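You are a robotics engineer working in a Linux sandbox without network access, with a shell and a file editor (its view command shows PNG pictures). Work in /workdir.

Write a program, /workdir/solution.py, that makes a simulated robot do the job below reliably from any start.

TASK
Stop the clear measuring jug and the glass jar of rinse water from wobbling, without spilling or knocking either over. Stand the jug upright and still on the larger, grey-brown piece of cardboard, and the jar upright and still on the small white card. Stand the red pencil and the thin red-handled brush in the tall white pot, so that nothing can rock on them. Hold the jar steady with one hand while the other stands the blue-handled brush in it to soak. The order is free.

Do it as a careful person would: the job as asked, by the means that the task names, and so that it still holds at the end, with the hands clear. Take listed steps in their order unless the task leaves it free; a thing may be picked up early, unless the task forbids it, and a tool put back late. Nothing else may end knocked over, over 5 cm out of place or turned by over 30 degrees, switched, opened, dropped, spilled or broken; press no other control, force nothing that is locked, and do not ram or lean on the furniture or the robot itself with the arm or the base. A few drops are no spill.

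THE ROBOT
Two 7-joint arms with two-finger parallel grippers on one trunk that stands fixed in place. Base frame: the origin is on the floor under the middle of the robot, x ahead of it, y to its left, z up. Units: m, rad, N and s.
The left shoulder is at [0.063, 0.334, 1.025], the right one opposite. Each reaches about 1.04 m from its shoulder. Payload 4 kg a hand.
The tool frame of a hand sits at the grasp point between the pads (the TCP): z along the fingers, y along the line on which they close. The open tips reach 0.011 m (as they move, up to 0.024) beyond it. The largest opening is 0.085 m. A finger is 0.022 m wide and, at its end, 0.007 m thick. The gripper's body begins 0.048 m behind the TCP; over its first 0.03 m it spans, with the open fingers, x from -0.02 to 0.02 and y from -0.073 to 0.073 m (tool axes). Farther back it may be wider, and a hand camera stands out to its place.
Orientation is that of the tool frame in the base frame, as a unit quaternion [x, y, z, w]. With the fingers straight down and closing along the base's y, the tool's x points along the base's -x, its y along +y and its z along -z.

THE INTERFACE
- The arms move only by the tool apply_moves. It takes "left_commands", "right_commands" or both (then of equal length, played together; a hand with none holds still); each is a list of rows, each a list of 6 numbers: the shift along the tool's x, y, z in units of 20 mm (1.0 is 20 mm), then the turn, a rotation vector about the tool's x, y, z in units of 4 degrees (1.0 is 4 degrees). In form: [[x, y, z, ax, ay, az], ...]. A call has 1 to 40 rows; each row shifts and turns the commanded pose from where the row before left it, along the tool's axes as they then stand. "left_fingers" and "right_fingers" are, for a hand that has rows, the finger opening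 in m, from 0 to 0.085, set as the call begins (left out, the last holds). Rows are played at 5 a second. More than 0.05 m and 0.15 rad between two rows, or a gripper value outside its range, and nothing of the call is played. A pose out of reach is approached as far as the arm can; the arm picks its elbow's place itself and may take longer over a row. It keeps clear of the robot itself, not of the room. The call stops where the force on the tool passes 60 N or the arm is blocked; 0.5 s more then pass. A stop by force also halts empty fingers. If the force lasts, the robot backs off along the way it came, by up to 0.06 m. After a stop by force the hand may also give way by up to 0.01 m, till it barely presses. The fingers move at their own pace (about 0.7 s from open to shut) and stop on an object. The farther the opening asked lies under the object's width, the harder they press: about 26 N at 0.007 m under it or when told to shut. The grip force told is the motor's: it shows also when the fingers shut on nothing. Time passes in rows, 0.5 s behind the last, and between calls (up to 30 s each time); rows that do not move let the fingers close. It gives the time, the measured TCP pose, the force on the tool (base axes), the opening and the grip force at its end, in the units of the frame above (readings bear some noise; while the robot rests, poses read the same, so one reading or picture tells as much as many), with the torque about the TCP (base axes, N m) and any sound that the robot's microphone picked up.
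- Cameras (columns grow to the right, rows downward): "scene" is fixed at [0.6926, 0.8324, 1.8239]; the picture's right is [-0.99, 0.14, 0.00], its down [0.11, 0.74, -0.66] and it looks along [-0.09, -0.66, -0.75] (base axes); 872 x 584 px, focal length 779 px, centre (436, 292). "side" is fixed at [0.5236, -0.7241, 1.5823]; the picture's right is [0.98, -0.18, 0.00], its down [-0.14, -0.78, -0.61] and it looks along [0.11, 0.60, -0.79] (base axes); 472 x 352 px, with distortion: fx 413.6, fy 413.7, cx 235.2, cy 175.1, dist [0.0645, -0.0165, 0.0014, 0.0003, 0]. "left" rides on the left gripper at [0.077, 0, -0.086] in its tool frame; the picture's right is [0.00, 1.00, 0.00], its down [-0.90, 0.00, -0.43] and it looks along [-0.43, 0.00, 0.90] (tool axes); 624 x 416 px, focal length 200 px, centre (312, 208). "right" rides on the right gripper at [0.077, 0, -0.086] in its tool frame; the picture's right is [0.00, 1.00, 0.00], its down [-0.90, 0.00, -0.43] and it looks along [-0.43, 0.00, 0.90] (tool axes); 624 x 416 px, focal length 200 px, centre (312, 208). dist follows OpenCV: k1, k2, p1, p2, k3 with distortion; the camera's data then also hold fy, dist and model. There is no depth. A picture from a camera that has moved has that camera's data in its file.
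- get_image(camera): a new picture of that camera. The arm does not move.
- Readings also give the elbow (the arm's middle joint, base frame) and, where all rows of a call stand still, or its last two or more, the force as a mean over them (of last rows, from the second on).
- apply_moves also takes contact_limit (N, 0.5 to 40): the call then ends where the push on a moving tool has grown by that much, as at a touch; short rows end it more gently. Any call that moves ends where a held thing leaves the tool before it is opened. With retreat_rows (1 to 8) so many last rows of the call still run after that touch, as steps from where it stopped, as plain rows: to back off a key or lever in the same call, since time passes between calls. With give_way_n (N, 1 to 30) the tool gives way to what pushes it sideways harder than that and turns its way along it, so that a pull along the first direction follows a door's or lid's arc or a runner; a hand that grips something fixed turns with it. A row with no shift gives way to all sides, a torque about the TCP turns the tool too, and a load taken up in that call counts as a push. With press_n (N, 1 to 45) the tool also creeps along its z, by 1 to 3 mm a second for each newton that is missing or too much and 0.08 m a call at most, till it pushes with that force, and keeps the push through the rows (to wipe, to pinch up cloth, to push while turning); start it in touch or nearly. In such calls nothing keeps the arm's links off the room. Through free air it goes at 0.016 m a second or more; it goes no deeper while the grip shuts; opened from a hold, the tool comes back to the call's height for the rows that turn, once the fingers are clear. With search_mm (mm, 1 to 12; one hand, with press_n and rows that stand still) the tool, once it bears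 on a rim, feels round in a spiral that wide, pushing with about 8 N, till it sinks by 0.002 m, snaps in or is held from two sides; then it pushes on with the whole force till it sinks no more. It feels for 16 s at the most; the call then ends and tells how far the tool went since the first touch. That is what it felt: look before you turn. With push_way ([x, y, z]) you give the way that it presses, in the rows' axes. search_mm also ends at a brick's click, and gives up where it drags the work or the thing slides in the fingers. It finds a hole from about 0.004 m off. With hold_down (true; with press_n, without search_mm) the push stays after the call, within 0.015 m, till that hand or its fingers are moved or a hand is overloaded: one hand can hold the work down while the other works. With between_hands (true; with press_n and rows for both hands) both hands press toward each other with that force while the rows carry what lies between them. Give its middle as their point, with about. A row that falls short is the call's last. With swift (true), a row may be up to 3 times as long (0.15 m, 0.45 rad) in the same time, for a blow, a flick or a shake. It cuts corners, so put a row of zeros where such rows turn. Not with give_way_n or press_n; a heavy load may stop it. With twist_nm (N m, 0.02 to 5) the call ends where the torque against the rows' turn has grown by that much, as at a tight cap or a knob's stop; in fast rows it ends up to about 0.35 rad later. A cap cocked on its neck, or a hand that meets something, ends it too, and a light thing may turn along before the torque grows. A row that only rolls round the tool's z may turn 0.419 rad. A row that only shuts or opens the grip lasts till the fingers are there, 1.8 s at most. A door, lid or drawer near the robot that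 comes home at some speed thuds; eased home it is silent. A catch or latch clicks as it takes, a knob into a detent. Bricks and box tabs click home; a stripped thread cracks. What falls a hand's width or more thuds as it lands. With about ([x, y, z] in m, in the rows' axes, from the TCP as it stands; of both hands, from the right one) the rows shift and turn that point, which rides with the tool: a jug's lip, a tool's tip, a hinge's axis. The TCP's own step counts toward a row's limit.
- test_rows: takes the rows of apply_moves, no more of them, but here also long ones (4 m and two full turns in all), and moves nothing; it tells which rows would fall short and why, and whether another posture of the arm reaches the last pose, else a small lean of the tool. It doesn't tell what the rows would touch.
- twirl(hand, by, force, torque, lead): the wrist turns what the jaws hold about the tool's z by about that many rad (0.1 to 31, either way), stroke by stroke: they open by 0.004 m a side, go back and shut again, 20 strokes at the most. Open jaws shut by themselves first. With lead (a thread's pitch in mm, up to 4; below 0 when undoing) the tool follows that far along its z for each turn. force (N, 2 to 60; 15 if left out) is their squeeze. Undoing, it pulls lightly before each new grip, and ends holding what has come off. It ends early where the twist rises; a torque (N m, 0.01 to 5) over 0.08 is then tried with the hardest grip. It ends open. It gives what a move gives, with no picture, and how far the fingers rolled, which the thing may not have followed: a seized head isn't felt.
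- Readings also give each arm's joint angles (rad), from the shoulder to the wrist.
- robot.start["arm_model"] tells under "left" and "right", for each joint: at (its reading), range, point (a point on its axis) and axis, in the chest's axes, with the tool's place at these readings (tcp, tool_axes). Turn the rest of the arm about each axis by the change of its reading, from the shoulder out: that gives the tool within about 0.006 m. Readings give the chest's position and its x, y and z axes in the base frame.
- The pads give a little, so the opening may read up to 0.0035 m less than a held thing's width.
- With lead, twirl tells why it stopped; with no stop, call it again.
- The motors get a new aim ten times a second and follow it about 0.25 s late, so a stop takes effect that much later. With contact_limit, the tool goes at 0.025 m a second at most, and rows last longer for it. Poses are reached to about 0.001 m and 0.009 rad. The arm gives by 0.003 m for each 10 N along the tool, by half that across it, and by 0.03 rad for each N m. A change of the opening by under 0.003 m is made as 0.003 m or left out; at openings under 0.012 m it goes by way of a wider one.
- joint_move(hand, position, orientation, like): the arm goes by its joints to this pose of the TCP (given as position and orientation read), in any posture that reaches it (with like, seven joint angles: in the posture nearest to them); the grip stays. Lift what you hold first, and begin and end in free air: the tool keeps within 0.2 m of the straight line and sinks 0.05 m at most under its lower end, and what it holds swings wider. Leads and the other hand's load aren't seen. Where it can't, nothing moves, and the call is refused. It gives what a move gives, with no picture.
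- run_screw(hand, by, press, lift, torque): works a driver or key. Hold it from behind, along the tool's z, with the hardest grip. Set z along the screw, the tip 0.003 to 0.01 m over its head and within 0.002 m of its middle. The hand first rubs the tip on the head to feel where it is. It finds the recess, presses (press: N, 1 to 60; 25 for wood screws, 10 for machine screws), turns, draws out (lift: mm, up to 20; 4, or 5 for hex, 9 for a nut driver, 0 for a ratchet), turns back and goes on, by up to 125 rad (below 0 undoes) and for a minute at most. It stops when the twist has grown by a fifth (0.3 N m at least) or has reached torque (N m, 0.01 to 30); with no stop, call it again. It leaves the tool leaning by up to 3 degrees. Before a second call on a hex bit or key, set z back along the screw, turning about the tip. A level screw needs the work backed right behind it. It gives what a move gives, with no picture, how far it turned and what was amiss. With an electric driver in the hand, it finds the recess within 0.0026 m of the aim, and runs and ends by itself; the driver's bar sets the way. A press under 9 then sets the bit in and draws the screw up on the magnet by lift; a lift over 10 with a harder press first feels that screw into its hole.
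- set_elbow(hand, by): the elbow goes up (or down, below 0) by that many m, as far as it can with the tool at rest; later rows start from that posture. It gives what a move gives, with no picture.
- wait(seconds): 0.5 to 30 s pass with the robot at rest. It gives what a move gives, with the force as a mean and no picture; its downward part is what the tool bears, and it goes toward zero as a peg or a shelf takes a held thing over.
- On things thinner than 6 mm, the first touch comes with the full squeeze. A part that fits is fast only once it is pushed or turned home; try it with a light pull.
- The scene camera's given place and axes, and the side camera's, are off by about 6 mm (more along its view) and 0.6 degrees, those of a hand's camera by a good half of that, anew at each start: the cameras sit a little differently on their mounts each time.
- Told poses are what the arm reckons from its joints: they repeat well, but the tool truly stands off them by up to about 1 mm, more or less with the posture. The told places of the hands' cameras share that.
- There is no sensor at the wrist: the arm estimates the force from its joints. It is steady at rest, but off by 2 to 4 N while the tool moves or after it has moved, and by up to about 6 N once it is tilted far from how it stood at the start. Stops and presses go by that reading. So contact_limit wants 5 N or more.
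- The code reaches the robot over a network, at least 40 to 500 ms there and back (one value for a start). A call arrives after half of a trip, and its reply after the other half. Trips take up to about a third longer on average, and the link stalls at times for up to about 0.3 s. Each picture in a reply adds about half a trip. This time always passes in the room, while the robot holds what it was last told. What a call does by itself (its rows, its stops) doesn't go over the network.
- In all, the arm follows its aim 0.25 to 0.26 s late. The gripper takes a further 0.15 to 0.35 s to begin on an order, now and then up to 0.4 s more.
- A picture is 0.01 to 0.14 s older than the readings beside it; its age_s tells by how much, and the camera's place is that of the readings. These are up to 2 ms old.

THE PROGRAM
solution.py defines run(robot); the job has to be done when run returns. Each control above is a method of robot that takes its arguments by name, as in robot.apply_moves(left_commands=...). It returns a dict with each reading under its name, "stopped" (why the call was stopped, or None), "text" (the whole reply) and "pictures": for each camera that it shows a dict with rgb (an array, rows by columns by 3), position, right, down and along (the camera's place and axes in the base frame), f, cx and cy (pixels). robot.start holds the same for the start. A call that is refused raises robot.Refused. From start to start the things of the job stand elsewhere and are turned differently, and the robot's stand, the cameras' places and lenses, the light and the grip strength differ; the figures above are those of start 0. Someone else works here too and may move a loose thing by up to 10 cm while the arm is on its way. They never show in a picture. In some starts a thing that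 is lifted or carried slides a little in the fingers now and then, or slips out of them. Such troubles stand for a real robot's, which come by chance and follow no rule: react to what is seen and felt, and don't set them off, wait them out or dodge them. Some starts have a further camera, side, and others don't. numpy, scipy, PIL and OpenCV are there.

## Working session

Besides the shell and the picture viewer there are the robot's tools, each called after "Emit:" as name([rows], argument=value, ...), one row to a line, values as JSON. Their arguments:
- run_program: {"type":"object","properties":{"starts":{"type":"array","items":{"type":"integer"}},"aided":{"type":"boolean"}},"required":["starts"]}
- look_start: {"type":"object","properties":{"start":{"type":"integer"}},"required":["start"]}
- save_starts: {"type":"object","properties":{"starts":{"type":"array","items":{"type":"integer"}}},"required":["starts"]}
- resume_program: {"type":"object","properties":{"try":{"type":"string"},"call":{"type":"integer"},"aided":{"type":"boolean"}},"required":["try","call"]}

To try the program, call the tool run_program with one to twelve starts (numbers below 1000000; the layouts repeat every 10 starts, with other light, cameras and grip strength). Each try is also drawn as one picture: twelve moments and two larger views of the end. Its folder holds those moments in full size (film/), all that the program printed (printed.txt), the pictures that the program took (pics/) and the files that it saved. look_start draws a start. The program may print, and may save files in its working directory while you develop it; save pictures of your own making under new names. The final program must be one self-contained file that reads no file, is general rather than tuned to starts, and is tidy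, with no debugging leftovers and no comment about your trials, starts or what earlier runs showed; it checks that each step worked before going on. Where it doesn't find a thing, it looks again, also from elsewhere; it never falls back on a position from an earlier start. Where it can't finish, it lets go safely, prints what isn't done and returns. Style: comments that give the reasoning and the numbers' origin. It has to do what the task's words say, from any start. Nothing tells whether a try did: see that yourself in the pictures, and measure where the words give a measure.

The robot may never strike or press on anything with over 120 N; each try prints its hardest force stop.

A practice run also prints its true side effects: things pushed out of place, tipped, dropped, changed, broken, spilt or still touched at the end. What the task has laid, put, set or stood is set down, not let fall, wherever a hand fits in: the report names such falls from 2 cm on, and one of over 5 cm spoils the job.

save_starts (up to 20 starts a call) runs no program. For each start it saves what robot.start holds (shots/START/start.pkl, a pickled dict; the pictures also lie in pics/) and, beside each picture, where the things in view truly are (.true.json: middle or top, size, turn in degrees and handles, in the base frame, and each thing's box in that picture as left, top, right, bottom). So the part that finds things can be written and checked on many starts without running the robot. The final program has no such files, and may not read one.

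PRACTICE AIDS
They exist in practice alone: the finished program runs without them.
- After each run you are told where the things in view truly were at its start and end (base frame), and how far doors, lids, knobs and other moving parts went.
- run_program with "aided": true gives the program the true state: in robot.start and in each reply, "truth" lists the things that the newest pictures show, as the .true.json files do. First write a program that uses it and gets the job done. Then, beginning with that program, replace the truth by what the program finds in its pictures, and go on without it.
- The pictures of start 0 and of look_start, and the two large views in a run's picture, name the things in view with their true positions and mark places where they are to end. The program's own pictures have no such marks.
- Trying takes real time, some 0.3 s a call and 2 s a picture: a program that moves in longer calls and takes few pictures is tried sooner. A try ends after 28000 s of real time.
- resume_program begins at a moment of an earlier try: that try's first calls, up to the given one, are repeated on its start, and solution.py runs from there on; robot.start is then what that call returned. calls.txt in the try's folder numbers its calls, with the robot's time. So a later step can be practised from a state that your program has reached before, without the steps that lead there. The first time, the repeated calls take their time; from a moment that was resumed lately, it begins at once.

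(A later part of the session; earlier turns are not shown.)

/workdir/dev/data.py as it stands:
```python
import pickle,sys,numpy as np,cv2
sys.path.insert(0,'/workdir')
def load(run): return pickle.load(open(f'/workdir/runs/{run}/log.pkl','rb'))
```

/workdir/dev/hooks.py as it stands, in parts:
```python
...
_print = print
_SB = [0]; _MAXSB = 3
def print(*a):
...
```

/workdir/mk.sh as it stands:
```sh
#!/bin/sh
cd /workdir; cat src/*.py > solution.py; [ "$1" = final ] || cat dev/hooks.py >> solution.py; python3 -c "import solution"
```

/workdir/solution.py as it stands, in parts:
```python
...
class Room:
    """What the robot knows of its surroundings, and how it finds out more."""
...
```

Emit:
run_program(starts=[100,101,102,103,104,105,106,107,108,109], aided=false)

```text
start 100: the program ran to its end; ended at 489 s after 198 calls; force stops 0; side effects: none; picture: runs/014_start100/film.png
truly, at the start (base frame, m): measuring jug middle [0.539, -0.015, 0.829], turned -90.0 degrees; cardboard test panel middle [0.509, 0.177, 0.751], turned -164.0 degrees; rinse jar middle [0.725, -0.18, 0.792], turned -90.0 degrees; white name card middle [0.822, -0.031, 0.751], turned 148.0 degrees; pencil middle [0.55, 0.0, 0.754], turned -90.0 degrees; brush pot middle [0.546, -0.443, 0.812], turned 65.0 degrees; round paint brush middle [0.69, -0.184, 0.753], turned -90.0 degrees; flat paint brush middle [0.678, 0.214, 0.754], turned -81.0 degrees
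truly, at the end (base frame, m): measuring jug middle [0.509, 0.162, 0.825], turned -90.0 degrees; cardboard test panel middle [0.509, 0.177, 0.751], turned -164.0 degrees; rinse jar middle [0.822, -0.033, 0.794], turned -90.0 degrees; white name card middle [0.822, -0.031, 0.751], turned 148.0 degrees; pencil middle [0.556, -0.441, 0.841], turned 95.0 degrees; brush pot middle [0.546, -0.443, 0.812], turned 65.0 degrees; round paint brush middle [0.539, -0.46, 0.847], turned -110.0 degrees; flat paint brush middle [0.822, 0.005, 0.863], turned -91.0 degrees
truly, parts that move: gun turret turns from 0 (shut) to 70 (open) degrees: -0 at the start, -0 to -0 on the way, -0 at the end; dryer switch slides from 0 (shut) to 22 (open) mm: -0 at the start, -0 to -0 on the way, -0 at the end; glue gun trigger slides from 0 (shut) to 11 (open) mm: -0 at the start, -0 to -0 on the way, -0 at the end; hot glue stick in the gun slides from 0 (shut) to 46 (open) mm: 0 at the start, 0 to 0 on the way, 0 at the end; top desk drawer slides from 0 (shut) to 360 (open) mm: 0 at the start, 0 to 0 on the way, 0 at the end; lamp arm turns from 0 (shut) to 35 (open) degrees: 0 at the start, 0 to 0 on the way, 0 at the end

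start 101: the program ran to its end; ended at 639 s after 258 calls; force stops 0; side effects: none; picture: runs/014_start101/film.png
truly, at the start (base frame, m): measuring jug middle [0.489, -0.065, 0.829], turned -90.0 degrees; cardboard test panel middle [0.429, 0.111, 0.751], turned 175.0 degrees; rinse jar middle [0.675, -0.23, 0.792], turned -90.0 degrees; white name card middle [0.729, -0.044, 0.751], turned 4.0 degrees; pencil middle [0.5, -0.05, 0.754], turned -90.0 degrees; brush pot middle [0.444, -0.339, 0.812], turned 29.0 degrees; round paint brush middle [0.64, -0.234, 0.753], turned -90.0 degrees; flat paint brush middle [0.586, 0.23, 0.754], turned 101.0 degrees
truly, at the end (base frame, m): measuring jug middle [0.43, 0.098, 0.825], turned -90.0 degrees; cardboard test panel middle [0.429, 0.111, 0.751], turned 175.0 degrees; rinse jar middle [0.729, -0.044, 0.794], turned -90.0 degrees; white name card middle [0.729, -0.044, 0.751], turned 4.0 degrees; pencil middle [0.455, -0.342, 0.841], turned -111.0 degrees; brush pot middle [0.444, -0.339, 0.812], turned 29.0 degrees; round paint brush middle [0.446, -0.321, 0.847], turned 82.0 degrees; flat paint brush middle [0.743, -0.08, 0.864], turned 110.0 degrees
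truly, parts that move: gun turret turns from 0 (shut) to 70 (open) degrees: -0 at the start, -0 to -0 on the way, -0 at the end; dryer switch slides from 0 (shut) to 22 (open) mm: -0 at the start, -0 to -0 on the way, -0 at the end; glue gun trigger slides from 0 (shut) to 11 (open) mm: -0 at the start, -0 to -0 on the way, -0 at the end; top desk drawer slides from 0 (shut) to 360 (open) mm: 0 at the start, 0 to 0 on the way, 0 at the end
Setback: the left arm refuses its way: it found no way there; nothing moved.

start 102: the program ran to its end; ended at 1012 s after 344 calls; force stops 0; side effects: none; picture: runs/014_start102/film.png
truly, at the start (base frame, m): measuring jug middle [0.439, -0.015, 0.829], turned -90.0 degrees; cardboard test panel middle [0.433, 0.36, 0.751], turned -112.0 degrees; rinse jar middle [0.625, -0.18, 0.792], turned -90.0 degrees; white name card middle [0.845, 0.018, 0.751], turned -146.0 degrees; pencil middle [0.45, 0.0, 0.754], turned -90.0 degrees; brush pot middle [0.483, -0.443, 0.812], turned 75.0 degrees; round paint brush middle [0.59, -0.184, 0.753], turned -90.0 degrees; flat paint brush middle [0.623, 0.095, 0.754], turned -90.0 degrees; red flag middle [0.734, 0.312, 0.938], turned -96.0 degrees; shot glass of paint middle [0.629, 0.374, 0.775], turned -90.0 degrees
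truly, at the end (base frame, m): measuring jug middle [0.433, 0.345, 0.825], turned -89.0 degrees; cardboard test panel middle [0.433, 0.36, 0.751], turned -112.0 degrees; rinse jar middle [0.847, 0.015, 0.794], turned -90.0 degrees; white name card middle [0.845, 0.018, 0.751], turned -146.0 degrees; pencil middle [0.473, -0.451, 0.841], turned 140.0 degrees; brush pot middle [0.483, -0.443, 0.812], turned 75.0 degrees; round paint brush middle [0.492, -0.427, 0.848], turned 57.0 degrees; flat paint brush middle [0.882, 0.029, 0.863], turned -158.0 degrees
truly, parts that move: dryer switch slides from 0 (shut) to 22 (open) mm: -0 at the start, -0 to -0 on the way, -0 at the end; gun turret turns from 0 (shut) to 70 (open) degrees: -0 at the start, -0 to -0 on the way, -0 at the end; glue gun trigger slides from 0 (shut) to 11 (open) mm: -0 at the start, -0 to -0 on the way, -0 at the end; glue gun switch slides from 0 (shut) to 12 (open) mm: 0 at the start, 0 to 0 on the way, 0 at the end; top desk drawer slides from 0 (shut) to 360 (open) mm: 0 at the start, 0 to 0 on the way, 0 at the end; hot glue stick in the gun slides from 0 (shut) to 46 (open) mm: 0 at the start, 0 to 0 on the way, 0 at the end; lamp arm turns from 0 (shut) to 35 (open) degrees: 0 at the start, 0 to 0 on the way, 0 at the end
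Setback: the left hand has missed the pencil.
Setback: the left hand has been stopped (stopped in row 7 (left hand): the held thing left the tool; the commanded pose is now the measured one).
Setback: the left hand has been stopped (stopped in row 9 (left hand): the held thing left the tool; the commanded pose is now the measured one).

start 103: the program ran to its end; ended at 683 s after 246 calls; force stops 0; side effects: none; picture: runs/014_start103/film.png
truly, at the start (base frame, m): measuring jug middle [0.539, 0.035, 0.829], turned -90.0 degrees; cardboard test panel middle [0.528, 0.265, 0.751], turned 23.0 degrees; rinse jar middle [0.725, -0.13, 0.792], turned -90.0 degrees; white name card middle [0.953, 0.044, 0.751], turned -6.0 degrees; pencil middle [0.55, 0.05, 0.754], turned -90.0 degrees; brush pot middle [0.502, -0.258, 0.812], turned -68.0 degrees; round paint brush middle [0.69, -0.134, 0.753], turned -90.0 degrees; flat paint brush middle [0.71, 0.236, 0.754], turned 83.0 degrees
truly, at the end (base frame, m): measuring jug middle [0.529, 0.252, 0.825], turned -90.0 degrees; cardboard test panel middle [0.528, 0.265, 0.751], turned 23.0 degrees; rinse jar middle [0.954, 0.045, 0.794], turned -87.0 degrees; white name card middle [0.953, 0.044, 0.751], turned -6.0 degrees; pencil middle [0.498, -0.242, 0.84], turned 135.0 degrees; brush pot middle [0.502, -0.258, 0.812], turned -68.0 degrees; round paint brush middle [0.5, -0.276, 0.847], turned -89.0 degrees; flat paint brush middle [0.99, 0.057, 0.864], turned -162.0 degrees
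truly, parts that move: gun turret turns from 0 (shut) to 70 (open) degrees: -0 at the start, -0 to -0 on the way, -0 at the end; dryer switch slides from 0 (shut) to 22 (open) mm: -0 at the start, -0 to -0 on the way, -0 at the end; glue gun trigger slides from 0 (shut) to 11 (open) mm: -0 at the start, -0 to -0 on the way, -0 at the end; glue gun switch slides from 0 (shut) to 12 (open) mm: 0 at the start, 0 to 0 on the way, 0 at the end; top desk drawer slides from 0 (shut) to 360 (open) mm: 0 at the start, 0 to 0 on the way, 0 at the end; hot glue stick in the gun slides from 0 (shut) to 46 (open) mm: 0 at the start, 0 to 0 on the way, 0 at the end
Setback: the left arm has been stopped (stopped (left hand): the held thing left the tool; the commanded pose is now the measured one).

start 104: the program ran to its end; ended at 1580 s after 597 calls; force stops 0; side effects: none; picture: runs/014_start104/film.png
truly, at the start (base frame, m): measuring jug middle [0.489, -0.015, 0.829], turned -90.0 degrees; cardboard test panel middle [0.443, 0.335, 0.751], turned 18.0 degrees; rinse jar middle [0.675, -0.18, 0.792], turned -90.0 degrees; white name card middle [0.895, -0.022, 0.751], turned -100.0 degrees; pencil middle [0.5, 0.0, 0.754], turned -90.0 degrees; brush pot middle [0.424, -0.29, 0.812], turned -86.0 degrees; round paint brush middle [0.64, -0.184, 0.753], turned -90.0 degrees; flat paint brush middle [0.624, 0.378, 0.754], turned 97.0 degrees
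truly, at the end (base frame, m): measuring jug middle [0.445, 0.321, 0.825], turned -90.0 degrees; cardboard test panel middle [0.443, 0.335, 0.751], turned 18.0 degrees; rinse jar middle [0.896, -0.021, 0.794], turned -89.0 degrees; white name card middle [0.895, -0.022, 0.751], turned -99.0 degrees; pencil middle [0.425, -0.304, 0.839], turned -61.0 degrees; brush pot middle [0.424, -0.29, 0.812], turned -86.0 degrees; round paint brush middle [0.434, -0.305, 0.847], turned -64.0 degrees; flat paint brush middle [0.932, -0.019, 0.864], turned -177.0 degrees
truly, parts that move: gun turret turns from 0 (shut) to 70 (open) degrees: -0 at the start, -0 to -0 on the way, -0 at the end; dryer switch slides from 0 (shut) to 22 (open) mm: -0 at the start, -0 to -0 on the way, -0 at the end; glue gun switch slides from 0 (shut) to 12 (open) mm: 0 at the start, 0 to 0 on the way, 0 at the end; glue gun trigger slides from 0 (shut) to 11 (open) mm: -0 at the start, -0 to -0 on the way, -0 at the end; top desk drawer slides from 0 (shut) to 360 (open) mm: 0 at the start, 0 to 0 on the way, 0 at the end
Setback: the left hand has missed the pencil.
Setback: the pot is not seen as it was left.
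Not done: the thin brush is not seen standing in the pot.

start 105: the program ran to its end; ended at 685 s after 258 calls; force stops 0; side effects: none; picture: runs/014_start105/film.png
truly, at the start (base frame, m): measuring jug middle [0.489, -0.065, 0.829], turned -90.0 degrees; cardboard test panel middle [0.494, 0.315, 0.751], turned 65.0 degrees; rinse jar middle [0.675, -0.23, 0.792], turned -90.0 degrees; white name card middle [0.633, -0.067, 0.751], turned -171.0 degrees; pencil middle [0.5, -0.05, 0.754], turned -90.0 degrees; brush pot middle [0.458, -0.448, 0.812], turned 139.0 degrees; round paint brush middle [0.64, -0.234, 0.753], turned -90.0 degrees; flat paint brush middle [0.65, 0.114, 0.754], turned 100.0 degrees; red flag middle [0.784, 0.262, 0.938], turned -96.0 degrees
truly, at the end (base frame, m): measuring jug middle [0.495, 0.299, 0.825], turned -89.0 degrees; cardboard test panel middle [0.494, 0.315, 0.751], turned 65.0 degrees; rinse jar middle [0.633, -0.068, 0.794], turned -90.0 degrees; white name card middle [0.633, -0.067, 0.751], turned -171.0 degrees; pencil middle [0.453, -0.458, 0.838], turned -114.0 degrees; brush pot middle [0.458, -0.448, 0.812], turned 139.0 degrees; round paint brush middle [0.457, -0.466, 0.847], turned -86.0 degrees; flat paint brush middle [0.655, -0.038, 0.864], turned -129.0 degrees
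truly, parts that move: gun turret turns from 0 (shut) to 70 (open) degrees: -0 at the start, -0 to -0 on the way, -0 at the end; dryer switch slides from 0 (shut) to 22 (open) mm: -0 at the start, -0 to -0 on the way, -0 at the end; glue gun trigger slides from 0 (shut) to 11 (open) mm: -0 at the start, -0 to -0 on the way, -0 at the end; hot glue stick in the gun slides from 0 (shut) to 46 (open) mm: 0 at the start, 0 to 0 on the way, 0 at the end
Setback: the left hand has missed the blue brush.

start 106: the program ran to its end; ended at 512 s after 202 calls; force stops 0; side effects: none; picture: runs/014_start106/film.png
truly, at the start (base frame, m): measuring jug middle [0.539, -0.015, 0.829], turned -90.0 degrees; cardboard test panel middle [0.501, 0.202, 0.751], turned 167.0 degrees; rinse jar middle [0.725, -0.18, 0.792], turned -90.0 degrees; white name card middle [0.78, -0.026, 0.751], turned -171.0 degrees; pencil middle [0.55, 0.0, 0.754], turned -90.0 degrees; brush pot middle [0.646, -0.369, 0.812], turned -23.0 degrees; round paint brush middle [0.69, -0.184, 0.753], turned -90.0 degrees; flat paint brush middle [0.645, 0.312, 0.754], turned 95.0 degrees
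truly, at the end (base frame, m): measuring jug middle [0.501, 0.188, 0.825], turned -89.0 degrees; cardboard test panel middle [0.501, 0.202, 0.751], turned 167.0 degrees; rinse jar middle [0.779, -0.026, 0.794], turned -89.0 degrees; white name card middle [0.78, -0.026, 0.751], turned -171.0 degrees; pencil middle [0.641, -0.382, 0.839], turned -131.0 degrees; brush pot middle [0.646, -0.369, 0.812], turned -23.0 degrees; round paint brush middle [0.633, -0.382, 0.848], turned -136.0 degrees; flat paint brush middle [0.778, 0.012, 0.864], turned -93.0 degrees
truly, parts that move: gun turret turns from 0 (shut) to 70 (open) degrees: -0 at the start, -0 to -0 on the way, -0 at the end; dryer switch slides from 0 (shut) to 22 (open) mm: -0 at the start, -0 to -0 on the way, -0 at the end; glue gun trigger slides from 0 (shut) to 11 (open) mm: -0 at the start, -0 to -0 on the way, -0 at the end; hot glue stick in the gun slides from 0 (shut) to 46 (open) mm: 0 at the start, 0 to 0 on the way, 0 at the end; glue gun switch slides from 0 (shut) to 12 (open) mm: 0 at the start, 0 to 0 on the way, 0 at the end

start 107: the program ran to its end; ended at 576 s after 205 calls; force stops 0; side effects: none; picture: runs/014_start107/film.png
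truly, at the start (base frame, m): measuring jug middle [0.439, -0.065, 0.829], turned -90.0 degrees; cardboard test panel middle [0.409, 0.115, 0.751], turned -172.0 degrees; rinse jar middle [0.625, -0.23, 0.792], turned -90.0 degrees; white name card middle [0.762, -0.024, 0.751], turned 175.0 degrees; pencil middle [0.45, -0.05, 0.754], turned -90.0 degrees; brush pot middle [0.474, -0.358, 0.812], turned -99.0 degrees; round paint brush middle [0.59, -0.234, 0.753], turned -90.0 degrees; flat paint brush middle [0.547, 0.133, 0.754], turned 106.0 degrees; red flag middle [0.734, 0.262, 0.938], turned -96.0 degrees
truly, at the end (base frame, m): measuring jug middle [0.406, 0.101, 0.825], turned -91.0 degrees; cardboard test panel middle [0.409, 0.115, 0.751], turned -172.0 degrees; rinse jar middle [0.762, -0.022, 0.794], turned -90.0 degrees; white name card middle [0.762, -0.024, 0.751], turned 175.0 degrees; pencil middle [0.48, -0.372, 0.84], turned -75.0 degrees; brush pot middle [0.474, -0.358, 0.812], turned -99.0 degrees; round paint brush middle [0.471, -0.377, 0.848], turned -102.0 degrees; flat paint brush middle [0.772, 0.013, 0.865], turned -110.0 degrees
truly, parts that move: gun turret turns from 0 (shut) to 70 (open) degrees: -0 at the start, -0 to -0 on the way, -0 at the end; dryer switch slides from 0 (shut) to 22 (open) mm: -0 at the start, -0 to -0 on the way, -0 at the end; glue gun trigger slides from 0 (shut) to 11 (open) mm: -0 at the start, -0 to -0 on the way, -0 at the end; glue gun switch slides from 0 (shut) to 12 (open) mm: 0 at the start, 0 to 0 on the way, 0 at the end; top desk drawer slides from 0 (shut) to 360 (open) mm: 0 at the start, 0 to 0 on the way, 0 at the end

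start 108: the program ran to its end; ended at 553 s after 197 calls; force stops 0; side effects: none; picture: runs/014_start108/film.png
truly, at the start (base frame, m): measuring jug middle [0.489, -0.015, 0.829], turned -90.0 degrees; cardboard test panel middle [0.419, 0.207, 0.751], turned 76.0 degrees; rinse jar middle [0.675, -0.18, 0.792], turned -90.0 degrees; white name card middle [0.845, -0.044, 0.751], turned 129.0 degrees; pencil middle [0.5, 0.0, 0.754], turned -90.0 degrees; brush pot middle [0.41, -0.37, 0.812], turned 34.0 degrees; round paint brush middle [0.64, -0.184, 0.753], turned -90.0 degrees; flat paint brush middle [0.636, 0.117, 0.754], turned 103.0 degrees
truly, at the end (base frame, m): measuring jug middle [0.432, 0.197, 0.825], turned -44.0 degrees; cardboard test panel middle [0.419, 0.207, 0.751], turned 76.0 degrees; rinse jar middle [0.845, -0.045, 0.794], turned -90.0 degrees; white name card middle [0.845, -0.044, 0.751], turned 129.0 degrees; pencil middle [0.418, -0.358, 0.839], turned 103.0 degrees; brush pot middle [0.41, -0.37, 0.812], turned 34.0 degrees; round paint brush middle [0.408, -0.354, 0.847], turned 95.0 degrees; flat paint brush middle [0.882, -0.044, 0.864], turned -178.0 degrees
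truly, parts that move: gun turret turns from 0 (shut) to 70 (open) degrees: -0 at the start, -0 to -0 on the way, -0 at the end; dryer switch slides from 0 (shut) to 22 (open) mm: -0 at the start, -0 to -0 on the way, -0 at the end; glue gun switch slides from 0 (shut) to 12 (open) mm: 0 at the start, 0 to 0 on the way, 0 at the end; glue gun trigger slides from 0 (shut) to 11 (open) mm: -0 at the start, -0 to -0 on the way, -0 at the end; top desk drawer slides from 0 (shut) to 360 (open) mm: 0 at the start, 0 to 0 on the way, 0 at the end

start 109: the program ran to its end; ended at 772 s after 292 calls; force stops 0; side effects: none; picture: runs/014_start109/film.png
truly, at the start (base frame, m): measuring jug middle [0.439, -0.015, 0.829], turned -90.0 degrees; cardboard test panel middle [0.4, 0.25, 0.751], turned 98.0 degrees; rinse jar middle [0.625, -0.18, 0.792], turned -90.0 degrees; white name card middle [0.804, -0.058, 0.751], turned -86.0 degrees; pencil middle [0.45, 0.0, 0.754], turned -90.0 degrees; brush pot middle [0.532, -0.265, 0.812], turned -99.0 degrees; round paint brush middle [0.59, -0.184, 0.753], turned -90.0 degrees; flat paint brush middle [0.626, 0.033, 0.754], turned 16.0 degrees
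truly, at the end (base frame, m): measuring jug middle [0.402, 0.235, 0.825], turned -89.0 degrees; cardboard test panel middle [0.4, 0.25, 0.751], turned 98.0 degrees; rinse jar middle [0.805, -0.058, 0.794], turned -97.0 degrees; white name card middle [0.804, -0.058, 0.751], turned -86.0 degrees; pencil middle [0.526, -0.25, 0.84], turned 111.0 degrees; brush pot middle [0.532, -0.265, 0.812], turned -99.0 degrees; round paint brush middle [0.535, -0.249, 0.846], turned 81.0 degrees; flat paint brush middle [0.805, -0.096, 0.863], turned 91.0 degrees
truly, parts that move: gun turret turns from 0 (shut) to 70 (open) degrees: -0 at the start, -0 to -0 on the way, -0 at the end; dryer switch slides from 0 (shut) to 22 (open) mm: -0 at the start, -0 to -0 on the way, -0 at the end; glue gun trigger slides from 0 (shut) to 11 (open) mm: -0 at the start, -0 to -0 on the way, -0 at the end; glue gun switch slides from 0 (shut) to 12 (open) mm: 0 at the start, 0 to 0 on the way, 0 at the end; lamp arm turns from 0 (shut) to 35 (open) degrees: 0 at the start, 0 to 0 on the way, 0 at the end; top desk drawer slides from 0 (shut) to 360 (open) mm: 0 at the start, 0 to 0 on the way, 0 at the end; hot glue stick in the gun slides from 0 (shut) to 46 (open) mm: 0 at the start, 0 to 0 on the way, 0 at the end
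Setback: the jar slides through the fingers.
Setback: the left hand has been stopped (stopped in row 7 (left hand): the held thing left the tool; the commanded pose is now the measured one).
Setback: the jar slides through the fingers.
```

View /workdir/runs/014_start104/film.png

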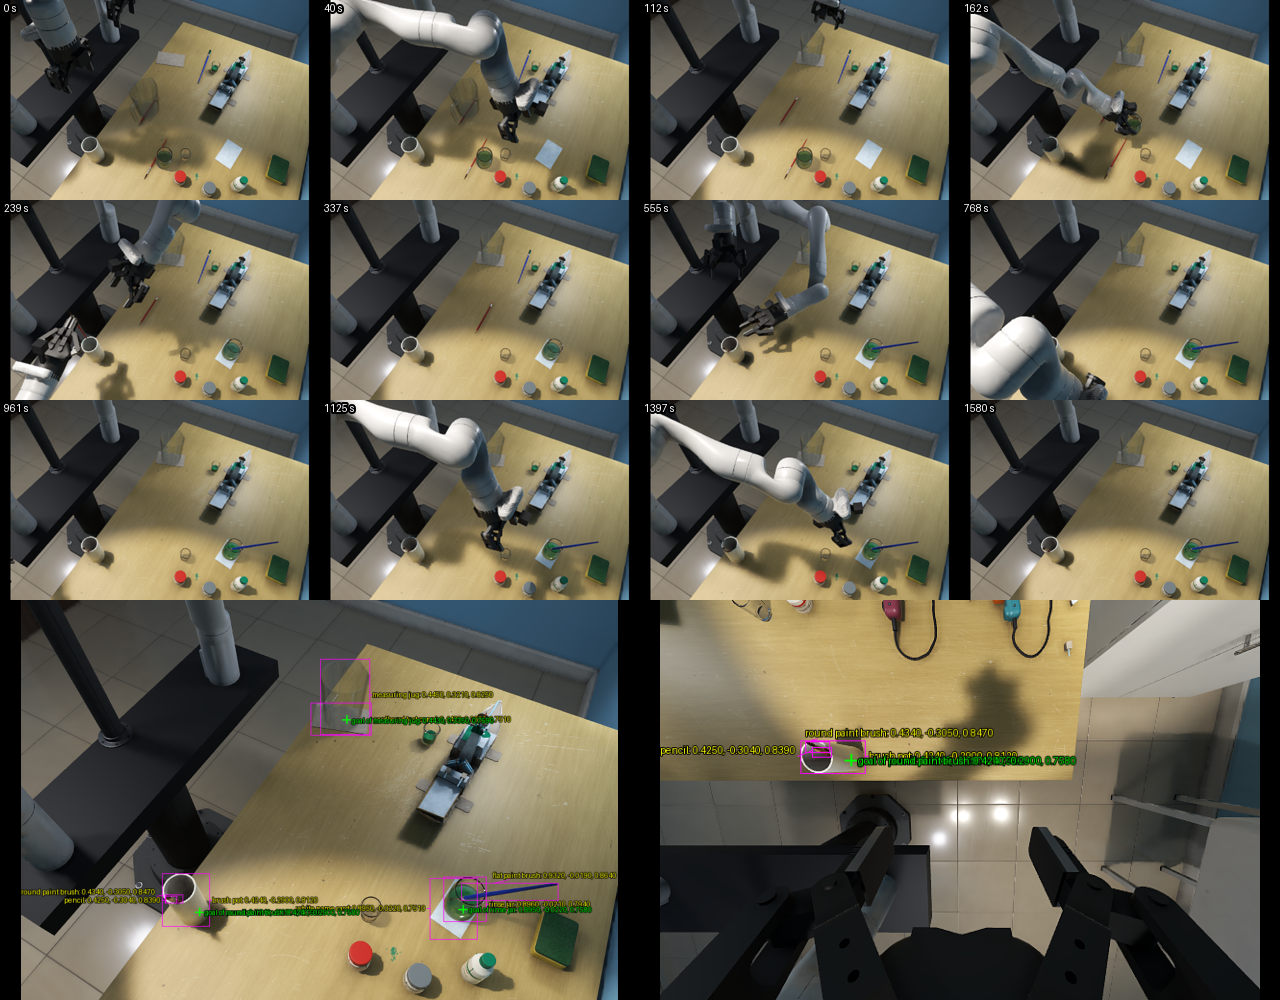

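View /workdir/runs/014_start109/film.png

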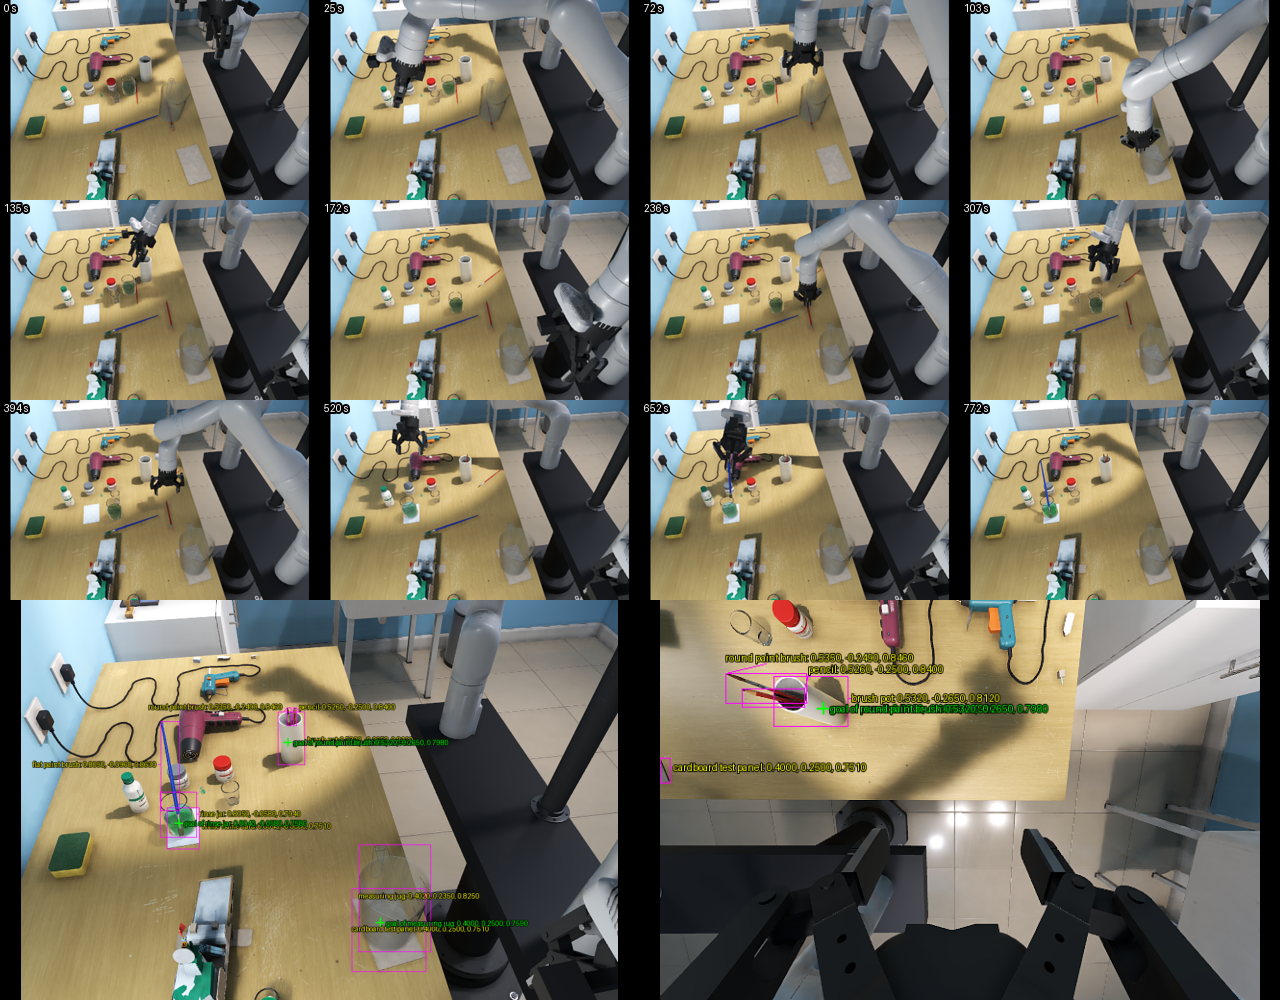

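```bash
cd /workdir; head -c 1500 runs/014_start109/calls.txt; echo; grep -n -i "left the tool\|thud\|sound" runs/014_*/calls.txt | cut -c1-260; ls runs/014_start104/pics | wc -l; ls runs/014_start104/pics | head
```

```text
1 3.3 s joint_move
2 6.7 s joint_move
3 9.8 s joint_move
4 12.9 s joint_move
5 15.9 s joint_move
6 18.5 s joint_move
7 18.8 s get_image
8 22.1 s joint_move
9 22.3 s get_image
10 25.3 s joint_move
11 25.6 s get_image
12 28.1 s joint_move
13 28.3 s get_image
14 31.5 s joint_move
15 34.2 s joint_move
16 34.5 s get_image
17 37.8 s joint_move
18 38.1 s get_image
19 40.9 s joint_move
20 41.1 s get_image
21 43.5 s joint_move
22 43.7 s get_image
23 47.0 s joint_move
24 71.8 s joint_move
25 72.1 s get_image
26 75.8 s apply_moves
27 76.1 s get_image
28 79.0 s apply_moves
29 81.8 s apply_moves
30 84.5 s apply_moves
31 86.9 s apply_moves
32 87.1 s get_image
33 90.1 s apply_moves
34 90.4 s get_image
35 93.7 s apply_moves
36 93.9 s get_image
37 97.2 s apply_moves
38 97.5 s get_image
39 103.0 s apply_moves
40 105.4 s apply_moves
41 107.8 s apply_moves
42 110.6 s apply_moves
43 113.8 s joint_move
44 114.0 s get_image
45 117.7 s joint_move
46 121.0 s joint_move
47 121.2 s get_image
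48 125.8 s joint_move
49 129.7 s joint_move
50 134.6 s joint_move
51 134.9 s get_image
52 139.3 s apply_moves
53 139.6 s get_image
54 143.2 s apply_moves
55 145.8 s apply_moves
56 148.1 s apply_moves
57 148.3 s get_image
58 152.8 s apply_moves
59 153.0 s get_image
60 155.1 s apply_moves
61 157.5 s apply_moves
62 159.8 s apply_moves
63 161.8 s apply_moves
64 163.7 s apply_moves
65 166.7 s joint_move
66 169.5 s joint_move
67 171.7 s joint_move
68 172.0 s get_image
69 175.7 s joint_move
70 175.9 s get_image
71 178.5 s
352
000_left.json
000_left.png
000_right.json
000_right.png
000_scene.json
000_scene.png
000_side.json
000_side.png
008_left.json
008_left.png
```

```bash
cd /workdir; cp solution.py dev/final_v1.py; sed -i 's/_MAXSB = 3/_MAXSB = 5/' dev/hooks.py; cat >> dev/hooks.py <<'E'
_survey = Room.survey
def _sv(self):
    if self.surveys >= 6 or (self.surveys >= _SB[0] + 2): raise RuntimeError('dev abort surveys')
    _survey(self)
Room.survey = _sv
E
./mk.sh; cat lg.sh; cat dev/t_stand.py; cat dev/rl.py
```

```text
#!/bin/sh
# lg.sh run from to : compact log
awk -v a=$2 -v b=$3 '{n=$1; gsub(/[^0-9]/,"",n); if ($1 ~ /^\[/ && n+0>=a && n+0<=b) print}' /workdir/runs/$1/dev.txt | grep -v '] search' | sed 's/; the commanded pose now lies on the row.s line, as far along as the tool got//; s/stopped in row [0-9]* ([a-z]* hand): //; s/, /,/g; s/,0.0,0.0\]/]/' | cut -c1-${4:-150}
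from rl import *
import glob
R={}
for d in sorted(glob.glob('/workdir/runs/'+sys.argv[1]+'_*')):
    run=d.split('/')[-1]; D=load(run)
    idx=set()
    for l in open(d+'/dev.txt'):
        if 'best_pose' in l and (' z 0.75' in l or ' z 0.76' in l) and ('pencil' in l or 'thin' in l):
            idx.add(int(l.split('[')[2].split(']')[0].split(',')[-1]))
    for i in sorted(idx):
        e=D['log'][i]; v=View(e['pic'],e['hand'],e['tool'],e['balls']).mounted(D['mounts'][e['hand']])
        c=np.r_[e['truth']['pot']['centre'][:2],D['table']]
        for k in (PENCIL,THIN_BRUSH):
            t=e['truth'][k.name]; inside=t['centre'][2]>0.8
            T,s=k.standing([v],c,MOUTHS[POT]); err=np.linalg.norm(transform(T,k.body).mean(0)-t['centre'])
            R.setdefault((k.name,inside),[]).append((round(s,2),round(err*1000),run[2:]+':'+str(i)))
for k,v in R.items(): v.sort(); print(k,len(v),[x[:2] for x in v], v[0][2],v[-1][2])
from lib import *
KN={k.name:k for k in THINGS}
def runviews(run,idx=None):
    D=load(run); V={}
    for i,e in enumerate(D['log']):
        if idx is None or i in idx:
            V[i]=View(e['pic'],e['hand'],e['tool'],e['balls']).mounted(D['mounts'][e['hand']])
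    return D,V
def show(run,idx,cols=3,w=620,crop=None):
    from mont import mont
    D=load(run); ims=[]
    for i in idx:
        im=D['log'][i]['pic']['rgb'][...,::-1].copy()
        if crop: im=im[crop[1]:crop[3],crop[0]:crop[2]].copy()
        cv2.putText(im,str(i),(4,14),0,0.5,(0,0,255),1); ims.append(im)
    mont(ims,'/workdir/pics/z.png',cols,w)
if __name__=='__main__':
    show(sys.argv[1],list(map(int,sys.argv[2:])))

def tpose(k,t):
    """true pose of a thing on the table"""
    c=np.array(t['centre'],float); yaw=t['yaw']
    if isinstance(k,Stick): return None
    if k is JUG:
        h=np.array(t['handles'][0])-c; d=-unit(np.r_[h[:2],0]); return frame(np.r_[(c+0.0145*d)[:2],t['foot_top_z'][0]],d,UP)
    return ypose(np.r_[c[:2],t['foot_top_z'][0]],yaw)
```

Emit:
run_program(starts=[104,109,103,101], aided=true)

```text
start 104: the program ran to its end; ended at 535 s after 198 calls; force stops 0; side effects: none; picture: runs/015_start104/film.png
truly, at the start (base frame, m): measuring jug middle [0.489, -0.015, 0.829], turned -90.0 degrees; cardboard test panel middle [0.443, 0.335, 0.751], turned 18.0 degrees; rinse jar middle [0.675, -0.18, 0.792], turned -90.0 degrees; white name card middle [0.895, -0.022, 0.751], turned -100.0 degrees; pencil middle [0.5, 0.0, 0.754], turned -90.0 degrees; brush pot middle [0.424, -0.29, 0.812], turned -86.0 degrees; round paint brush middle [0.64, -0.184, 0.753], turned -90.0 degrees; flat paint brush middle [0.624, 0.378, 0.754], turned 97.0 degrees
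truly, at the end (base frame, m): measuring jug middle [0.445, 0.324, 0.825], turned -89.0 degrees; cardboard test panel middle [0.443, 0.335, 0.751], turned 18.0 degrees; rinse jar middle [0.896, -0.019, 0.794], turned -89.0 degrees; white name card middle [0.895, -0.022, 0.751], turned -99.0 degrees; pencil middle [0.425, -0.302, 0.838], turned -75.0 degrees; brush pot middle [0.424, -0.29, 0.812], turned -86.0 degrees; round paint brush middle [0.433, -0.306, 0.847], turned -64.0 degrees; flat paint brush middle [0.933, -0.018, 0.864], turned -177.0 degrees
truly, parts that move: gun turret turns from 0 (shut) to 70 (open) degrees: -0 at the start, -0 to -0 on the way, -0 at the end; dryer switch slides from 0 (shut) to 22 (open) mm: -0 at the start, -0 to -0 on the way, -0 at the end; glue gun switch slides from 0 (shut) to 12 (open) mm: 0 at the start, 0 to 0 on the way, 0 at the end; glue gun trigger slides from 0 (shut) to 11 (open) mm: -0 at the start, -0 to -0 on the way, -0 at the end; hot glue stick in the gun slides from 0 (shut) to 46 (open) mm: 0 at the start, 0 to 0 on the way, 0 at the end

start 109: the program ran to its end; ended at 567 s after 213 calls; force stops 0; side effects: none; picture: runs/015_start109/film.png
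truly, at the start (base frame, m): measuring jug middle [0.439, -0.015, 0.829], turned -90.0 degrees; cardboard test panel middle [0.4, 0.25, 0.751], turned 98.0 degrees; rinse jar middle [0.625, -0.18, 0.792], turned -90.0 degrees; white name card middle [0.804, -0.058, 0.751], turned -86.0 degrees; pencil middle [0.45, 0.0, 0.754], turned -90.0 degrees; brush pot middle [0.532, -0.265, 0.812], turned -99.0 degrees; round paint brush middle [0.59, -0.184, 0.753], turned -90.0 degrees; flat paint brush middle [0.626, 0.033, 0.754], turned 16.0 degrees
truly, at the end (base frame, m): measuring jug middle [0.4, 0.234, 0.825], turned -89.0 degrees; cardboard test panel middle [0.4, 0.25, 0.751], turned 98.0 degrees; rinse jar middle [0.805, -0.057, 0.794], turned -60.0 degrees; white name card middle [0.804, -0.058, 0.751], turned -86.0 degrees; pencil middle [0.533, -0.281, 0.84], turned -80.0 degrees; brush pot middle [0.532, -0.265, 0.812], turned -99.0 degrees; round paint brush middle [0.545, -0.28, 0.848], turned -44.0 degrees; flat paint brush middle [0.792, -0.091, 0.864], turned 81.0 degrees
truly, parts that move: gun turret turns from 0 (shut) to 70 (open) degrees: -0 at the start, -0 to -0 on the way, -0 at the end; dryer switch slides from 0 (shut) to 22 (open) mm: -0 at the start, -0 to -0 on the way, -0 at the end; top desk drawer slides from 0 (shut) to 360 (open) mm: 0 at the start, 0 to 0 on the way, 0 at the end; glue gun trigger slides from 0 (shut) to 11 (open) mm: -0 at the start, -0 to -0 on the way, -0 at the end; glue gun switch slides from 0 (shut) to 12 (open) mm: 0 at the start, 0 to 0 on the way, 0 at the end; hot glue stick in the gun slides from 0 (shut) to 46 (open) mm: 0 at the start, 0 to 0 on the way, 0 at the end

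start 103: the program ran to its end; ended at 776 s after 279 calls; force stops 0; side effects: none; picture: runs/015_start103/film.png
truly, at the start (base frame, m): measuring jug middle [0.539, 0.035, 0.829], turned -90.0 degrees; cardboard test panel middle [0.528, 0.265, 0.751], turned 23.0 degrees; rinse jar middle [0.725, -0.13, 0.792], turned -90.0 degrees; white name card middle [0.953, 0.044, 0.751], turned -6.0 degrees; pencil middle [0.55, 0.05, 0.754], turned -90.0 degrees; brush pot middle [0.502, -0.258, 0.812], turned -68.0 degrees; round paint brush middle [0.69, -0.134, 0.753], turned -90.0 degrees; flat paint brush middle [0.71, 0.236, 0.754], turned 83.0 degrees
truly, at the end (base frame, m): measuring jug middle [0.527, 0.252, 0.825], turned -92.0 degrees; cardboard test panel middle [0.528, 0.265, 0.751], turned 23.0 degrees; rinse jar middle [0.953, 0.048, 0.794], turned -88.0 degrees; white name card middle [0.953, 0.044, 0.751], turned -6.0 degrees; pencil middle [0.5, -0.259, 0.841], turned -73.0 degrees; brush pot middle [0.502, -0.258, 0.812], turned -68.0 degrees; round paint brush middle [0.491, -0.275, 0.848], turned -103.0 degrees; flat paint brush middle [0.989, 0.056, 0.864], turned -163.0 degrees
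truly, parts that move: gun turret turns from 0 (shut) to 70 (open) degrees: -0 at the start, -0 to -0 on the way, -0 at the end; dryer switch slides from 0 (shut) to 22 (open) mm: -0 at the start, -0 to -0 on the way, -0 at the end; glue gun trigger slides from 0 (shut) to 11 (open) mm: -0 at the start, -0 to -0 on the way, -0 at the end; glue gun switch slides from 0 (shut) to 12 (open) mm: 0 at the start, 0 to 0 on the way, 0 at the end; top desk drawer slides from 0 (shut) to 360 (open) mm: 0 at the start, 0 to 0 on the way, 0 at the end; hot glue stick in the gun slides from 0 (shut) to 46 (open) mm: 0 at the start, 0 to 0 on the way, 0 at the end
Setback: the pot is not seen as it was left.

start 101: the program ran to its end; ended at 577 s after 239 calls; force stops 0; side effects: none; picture: runs/015_start101/film.png
truly, at the start (base frame, m): measuring jug middle [0.489, -0.065, 0.829], turned -90.0 degrees; cardboard test panel middle [0.429, 0.111, 0.751], turned 175.0 degrees; rinse jar middle [0.675, -0.23, 0.792], turned -90.0 degrees; white name card middle [0.729, -0.044, 0.751], turned 4.0 degrees; pencil middle [0.5, -0.05, 0.754], turned -90.0 degrees; brush pot middle [0.444, -0.339, 0.812], turned 29.0 degrees; round paint brush middle [0.64, -0.234, 0.753], turned -90.0 degrees; flat paint brush middle [0.586, 0.23, 0.754], turned 101.0 degrees
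truly, at the end (base frame, m): measuring jug middle [0.431, 0.096, 0.825], turned -93.0 degrees; cardboard test panel middle [0.429, 0.111, 0.751], turned 175.0 degrees; rinse jar middle [0.732, -0.048, 0.794], turned -92.0 degrees; white name card middle [0.729, -0.044, 0.751], turned 4.0 degrees; pencil middle [0.435, -0.332, 0.841], turned 93.0 degrees; brush pot middle [0.444, -0.339, 0.812], turned 29.0 degrees; round paint brush middle [0.444, -0.357, 0.847], turned -86.0 degrees; flat paint brush middle [0.735, -0.01, 0.863], turned -97.0 degrees
truly, parts that move: gun turret turns from 0 (shut) to 70 (open) degrees: -0 at the start, -0 to -0 on the way, -0 at the end; dryer switch slides from 0 (shut) to 22 (open) mm: -0 at the start, -0 to -0 on the way, -0 at the end; glue gun trigger slides from 0 (shut) to 11 (open) mm: -0 at the start, -0 to -0 on the way, -0 at the end; top desk drawer slides from 0 (shut) to 360 (open) mm: 0 at the start, 0 to 0 on the way, 0 at the end
Setback: the left hand has been stopped (stopped in row 9 (left hand): the held thing left the tool; the commanded pose is now the measured one).
```

```bash
cd /workdir; grep -h "best_pose \(thin\|pencil\).*z 0.75\|PRINT\|spot pot" runs/015_start103/dev.txt runs/015_start104/dev.txt | cut -c1-150; cat runs/014_start104/pics/008_left.json; ls runs/014_start104/pics | grep png | tr '\n' ' '; cat mont.py; cat dev/lib.py
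```

```text
[22] spot pot True [0.501, -0.257, 0.751, 0.0, 0.0, 0.0] err [-1.2, 1.0] tilt 0
[89] spot pot True [0.5, -0.256, 0.751, 0.0, 0.0, 0.0] err [-1.7, 2.0] tilt 0
[93] spot pot True [0.501, -0.256, 0.751, 0.0, 0.0, 0.0] err [-1.2, 1.8] tilt 0
[106] spot pot True [0.5, -0.258, 0.751, 0.0, 0.0, 0.0] err [-1.7, 0.3] tilt 0
[106] best_pose thin brush [29, 30] 0.35 [-0.12, -0.24, 0.96] z 0.757 err [-2.6, 3.9, 1.3] tilt 102
[110] spot pot True [0.501, -0.257, 0.751, 0.0, 0.0, 0.0] err [-1.5, 0.8] tilt 0
[110] best_pose thin brush [29, 30, 31] 0.35 [-0.09, -0.21, 0.97] z 0.757 err [-3.2, 3.3, 2.1] tilt 102
[110] PRINT Setback: the pot is not seen as it was left.
[132] spot pot True [0.5, -0.257, 0.751, 0.0, 0.0, 0.0] err [-1.7, 0.5] tilt 0
[137] best_pose thin brush [40, 41] 0.37 [-0.11, -0.24, 0.96] z 0.757 err [-2.9, 4.3, 1.2] tilt 102
[142] best_pose thin brush [40, 41, 42] 0.37 [-0.11, -0.24, 0.96] z 0.757 err [-2.9, 4.3, 1.2] tilt 102
[158] spot pot True [0.5, -0.257, 0.751, 0.0, 0.0, 0.0] err [-2.0, 0.8] tilt 0
[162] spot pot True [0.5, -0.258, 0.751, 0.0, 0.0, 0.0] err [-2.2, 0.3] tilt 0
[176] spot pot True [0.501, -0.258, 0.751, 0.0, 0.0, 0.0] err [-1.5, 0.3] tilt 0
[176] best_pose pencil [46, 47] 0.63 [-0.16, -0.48, 0.86] z 0.757 err [-2.2, 7.0, -9.8] tilt 89
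[233] spot pot True [0.501, -0.257, 0.751, 0.0, 0.0, 0.0] err [-1.5, 1.0] tilt 0
[244] best_pose thin brush [64, 65] 0.37 [-0.08, -0.23, 0.97] z 0.757 err [-0.5, 4.9, 0.8] tilt 100
[249] best_pose thin brush [64, 65, 66] 0.57 [0.07, -0.23, 0.97] z 0.757 err [-8.6, 8.1, 0.8] tilt 100
[258] best_pose pencil [67, 68] 0.48 [0.08, 0.24, 0.97] z 0.757 err [-15.4, -24.8, -0.6] tilt 89
[272] spot pot True [0.501, -0.257, 0.751, 0.0, 0.0, 0.0] err [-1.5, 0.5] tilt 0
[272] best_pose thin brush [71, 72] 0.44 [-0.07, -0.22, 0.97] z 0.757 err [-1.1, 4.5, 1.0] tilt 100
[272] best_pose pencil [71, 72] 0.44 [0.02, 0.2, 0.98] z 0.757 err [-13.2, -23.4, 0.4] tilt 89
[22] spot pot True [0.424, -0.288, 0.75, 0.0, 0.0, 0.0] err [0.3, 1.5] tilt 0
[88] spot pot True [0.424, -0.289, 0.75, 0.0, 0.0, 0.0] err [-0.5, 0.8] tilt 0
[92] spot pot True [0.424, -0.289, 0.75, 0.0, 0.0, 0.0] err [-0.2, 0.8] tilt 0
[104] spot pot True [0.426, -0.288, 0.75, 0.0, 0.0, 0.0] err [1.5, 2.0] tilt 0
[104] best_pose thin brush [29, 30] 0.65 [0.11, -0.22, 0.97] z 0.756 err [-2.9, 2.5, 0.9] tilt 102
[120] spot pot True [0.424, -0.289, 0.75, 0.0, 0.0, 0.0] err [0.3, 0.8] tilt 0
[124] spot pot True [0.424, -0.289, 0.75, 0.0, 0.0, 0.0] err [-0.5, 0.8] tilt 0
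[138] spot pot True [0.426, -0.288, 0.75, 0.0, 0.0, 0.0] err [1.5, 1.5] tilt 0
[138] best_pose thin brush [34, 35] 0.42 [-0.18, -0.05, 0.98] z 0.756 err [8.6, -1.0, 2.0] tilt 102
[138] best_pose pencil [34, 35] 0.83 [0.21, -0.3, 0.93] z 0.756 err [-7.3, 3.7, -1.7] tilt 76
[191] spot pot True [0.425, -0.288, 0.75, 0.0, 0.0, 0.0] err [1.3, 2.0] tilt 0
[191] best_pose thin brush [44, 45] 0.41 [-0.05, -0.06, 1.0] z 0.756 err [-2.3, -3.1, 3.4] tilt 102
[191] best_pose pencil [44, 45] 0.84 [0.15, -0.34, 0.93] z 0.756 err [-4.3, 6.0, -1.9] tilt 76
{"position": [0.473, 0.4006, 1.2225], "right": [0.0013, -1.0, -0.0013], "down": [-0.9824, -0.0015, 0.1867], "along": [-0.1867, 0.0011, -0.9824], "f": 200.1, "cx": 312.0, "cy": 208.0, "age_s": 0.126}000_left.png 000_right.png 000_scene.png 000_side.png 008_left.png 011_left.png 013_left.png 016_left.png 020_right.png 022_right.png 025_right.png 027_right.png 032_left.png 034_left.png 041_left.png 044_left.png 046_left.png 049_left.png 057_left.png 061_left.png 070_right.png 072_right.png 077_right.png 080_right.png 082_right.png 084_right.png 092_right.png 094_right.png 099_right.png 113_left.png 117_left.png 129_right.png 131_right.png 136_left.png 150_left.png 152_left.png 154_left.png 156_left.png 160_right.png 162_right.png 164_right.png 166_right.png 172_right.png 174_right.png 180_left.png 191_right.png 194_right.png 196_right.png 216_right.png 218_right.png 222_left.png 236_right.png 240_right.png 255_right.png 257_right.png 263_right.png 270_left.png 272_left.png 274_left.png 276_left.png 279_right.png 281_right.png 283_right.png 285_right.png 289_right.png 291_right.png 297_right.png 299_right.png 304_right.png 312_right.png 314_right.png 319_left.png 321_left.png 323_left.png 325_left.png 328_right.png 330_right.png 332_right.png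 335_right.png 338_right.png 340_right.png 345_right.png 348_right.png 353_right.png 360_right.png 362_right.png 368_left.png 370_left.png 372_left.png 374_left.png 377_right.png 379_right.png 381_right.png 383_right.png 387_right.png 389_right.png 393_right.png 395_right.png 401_right.png 409_right.png 411_right.png 416_left.png 418_left.png 420_left.png 422_left.png 425_right.png 427_right.png 429_right.png 431_right.png 435_right.png 437_right.png 442_right.png 444_right.png 450_right.png 457_right.png 459_right.png 464_left.png 466_left.png 468_left.png 470_left.png 473_right.png 475_right.png 478_right.png 480_right.png 483_right.png 485_right.png 490_right.png 492_right.png 499_right.png 506_right.png 508_right.png 513_left.png 515_left.png 517_left.png 519_left.png 522_right.png 524_right.png 526_right.png 529_right.png 532_right.png 534_right.png 539_right.png 541_right.png 547_right.png 555_right.png 557_right.png 562_left.png 564_left.png 566_left.png 568_left.png 571_right.png 573_right.png 575_right.png 577_right.png 581_right.png 583_right.png 588_right.png 590_right.png 595_right.png 602_right.png 604_right.png 609_left.png 611_left.png 614_left.png 616_left.png 619_right.png 621_right.png 623_right.png 625_right.png 628_right.png 630_right.png 635_right.png 637_right.png 643_right.png 651_right.png 653_right.png import sys,cv2,numpy as np
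def mont(files,out='pics/z.png',cols=2,w=872):
    ims=[]
    for f in files:
        im=cv2.imread(f) if isinstance(f,str) else f
        h=int(w*2/3); im=cv2.resize(im,(w,h),interpolation=cv2.INTER_CUBIC if im.shape[1]<w else cv2.INTER_AREA)
        if isinstance(f,str): cv2.putText(im,f.split('/')[-1],(5,15),0,0.5,(0,255,255),1)
        ims.append(im)
    while len(ims)%cols: ims.append(np.zeros_like(ims[0]))
    cv2.imwrite(out,np.vstack([np.hstack(ims[i:i+cols]) for i in range(0,len(ims),cols)]))
if __name__=='__main__':
    a=sys.argv[1:]; cols=2; w=872
    if a[0].startswith('-'): cols,w=map(int,a[0][1:].split('x')); a=a[1:]
    mont(a,cols=cols,w=w)
from data import *
import glob,os,time
exec(''.join(open(f).read() for f in sorted(glob.glob('/workdir/src/[a-y]_*.py'))))
class FakeRobot:
    def __init__(s,start): s.start=start
def rawviews(D):
    rob=FakeRobot(D['start']); arms={n:Arm(rob,n,D['start']) for n in('left','right')}
    out=[]
    for e in D['log']:
        n=e['cam']; o='left' if n=='right' else 'right'
        hb=hand_balls(e['w'][n]); c,r=arms[o].balls(e['q'][o]); c=c[None]
        out.append(View(e['pic'],n,e['tool'],((transform(e['tool'],hb[:,:3]),hb[:,3]),(c[0],r))))
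    return out
SURV=[0,1,2,3,4,5,6,9,10,11]
def getviews(run,surv=SURV):
    D=load(run); V=rawviews(D); f=f'/workdir/runs/{run}/cal.pkl'
    f='/workdir/dev/cache/'+run+'.pkl'; os.makedirs('/workdir/dev/cache',exist_ok=True)
    if 'cal' in D: errs,table=D['cal']
    elif os.path.exists(f): errs,table=pickle.load(open(f,'rb'))
    else:
        errs,table=calibrate([V[i] for i in surv]); pickle.dump((errs,table),open(f,'wb'))
    for v in V: v.mounted(errs[v.hand])
    return D,V,table,errs
def tr_of(D,k=None):
    d={}
    for t in D['start']['truth']: d[t['name']]=t
    if k is not None:
        for e in D['log'][:k+1]:
            for t in e['truth'] or []: d[t['name']]=t
    return d
def ypose(c,yaw): return pose(c,Rotation.from_euler('z',yaw,degrees=True).as_matrix())
def rgb_at(v,P): return sample(v.picture['rgb'],project(v.camera,P))[...,::-1]
```

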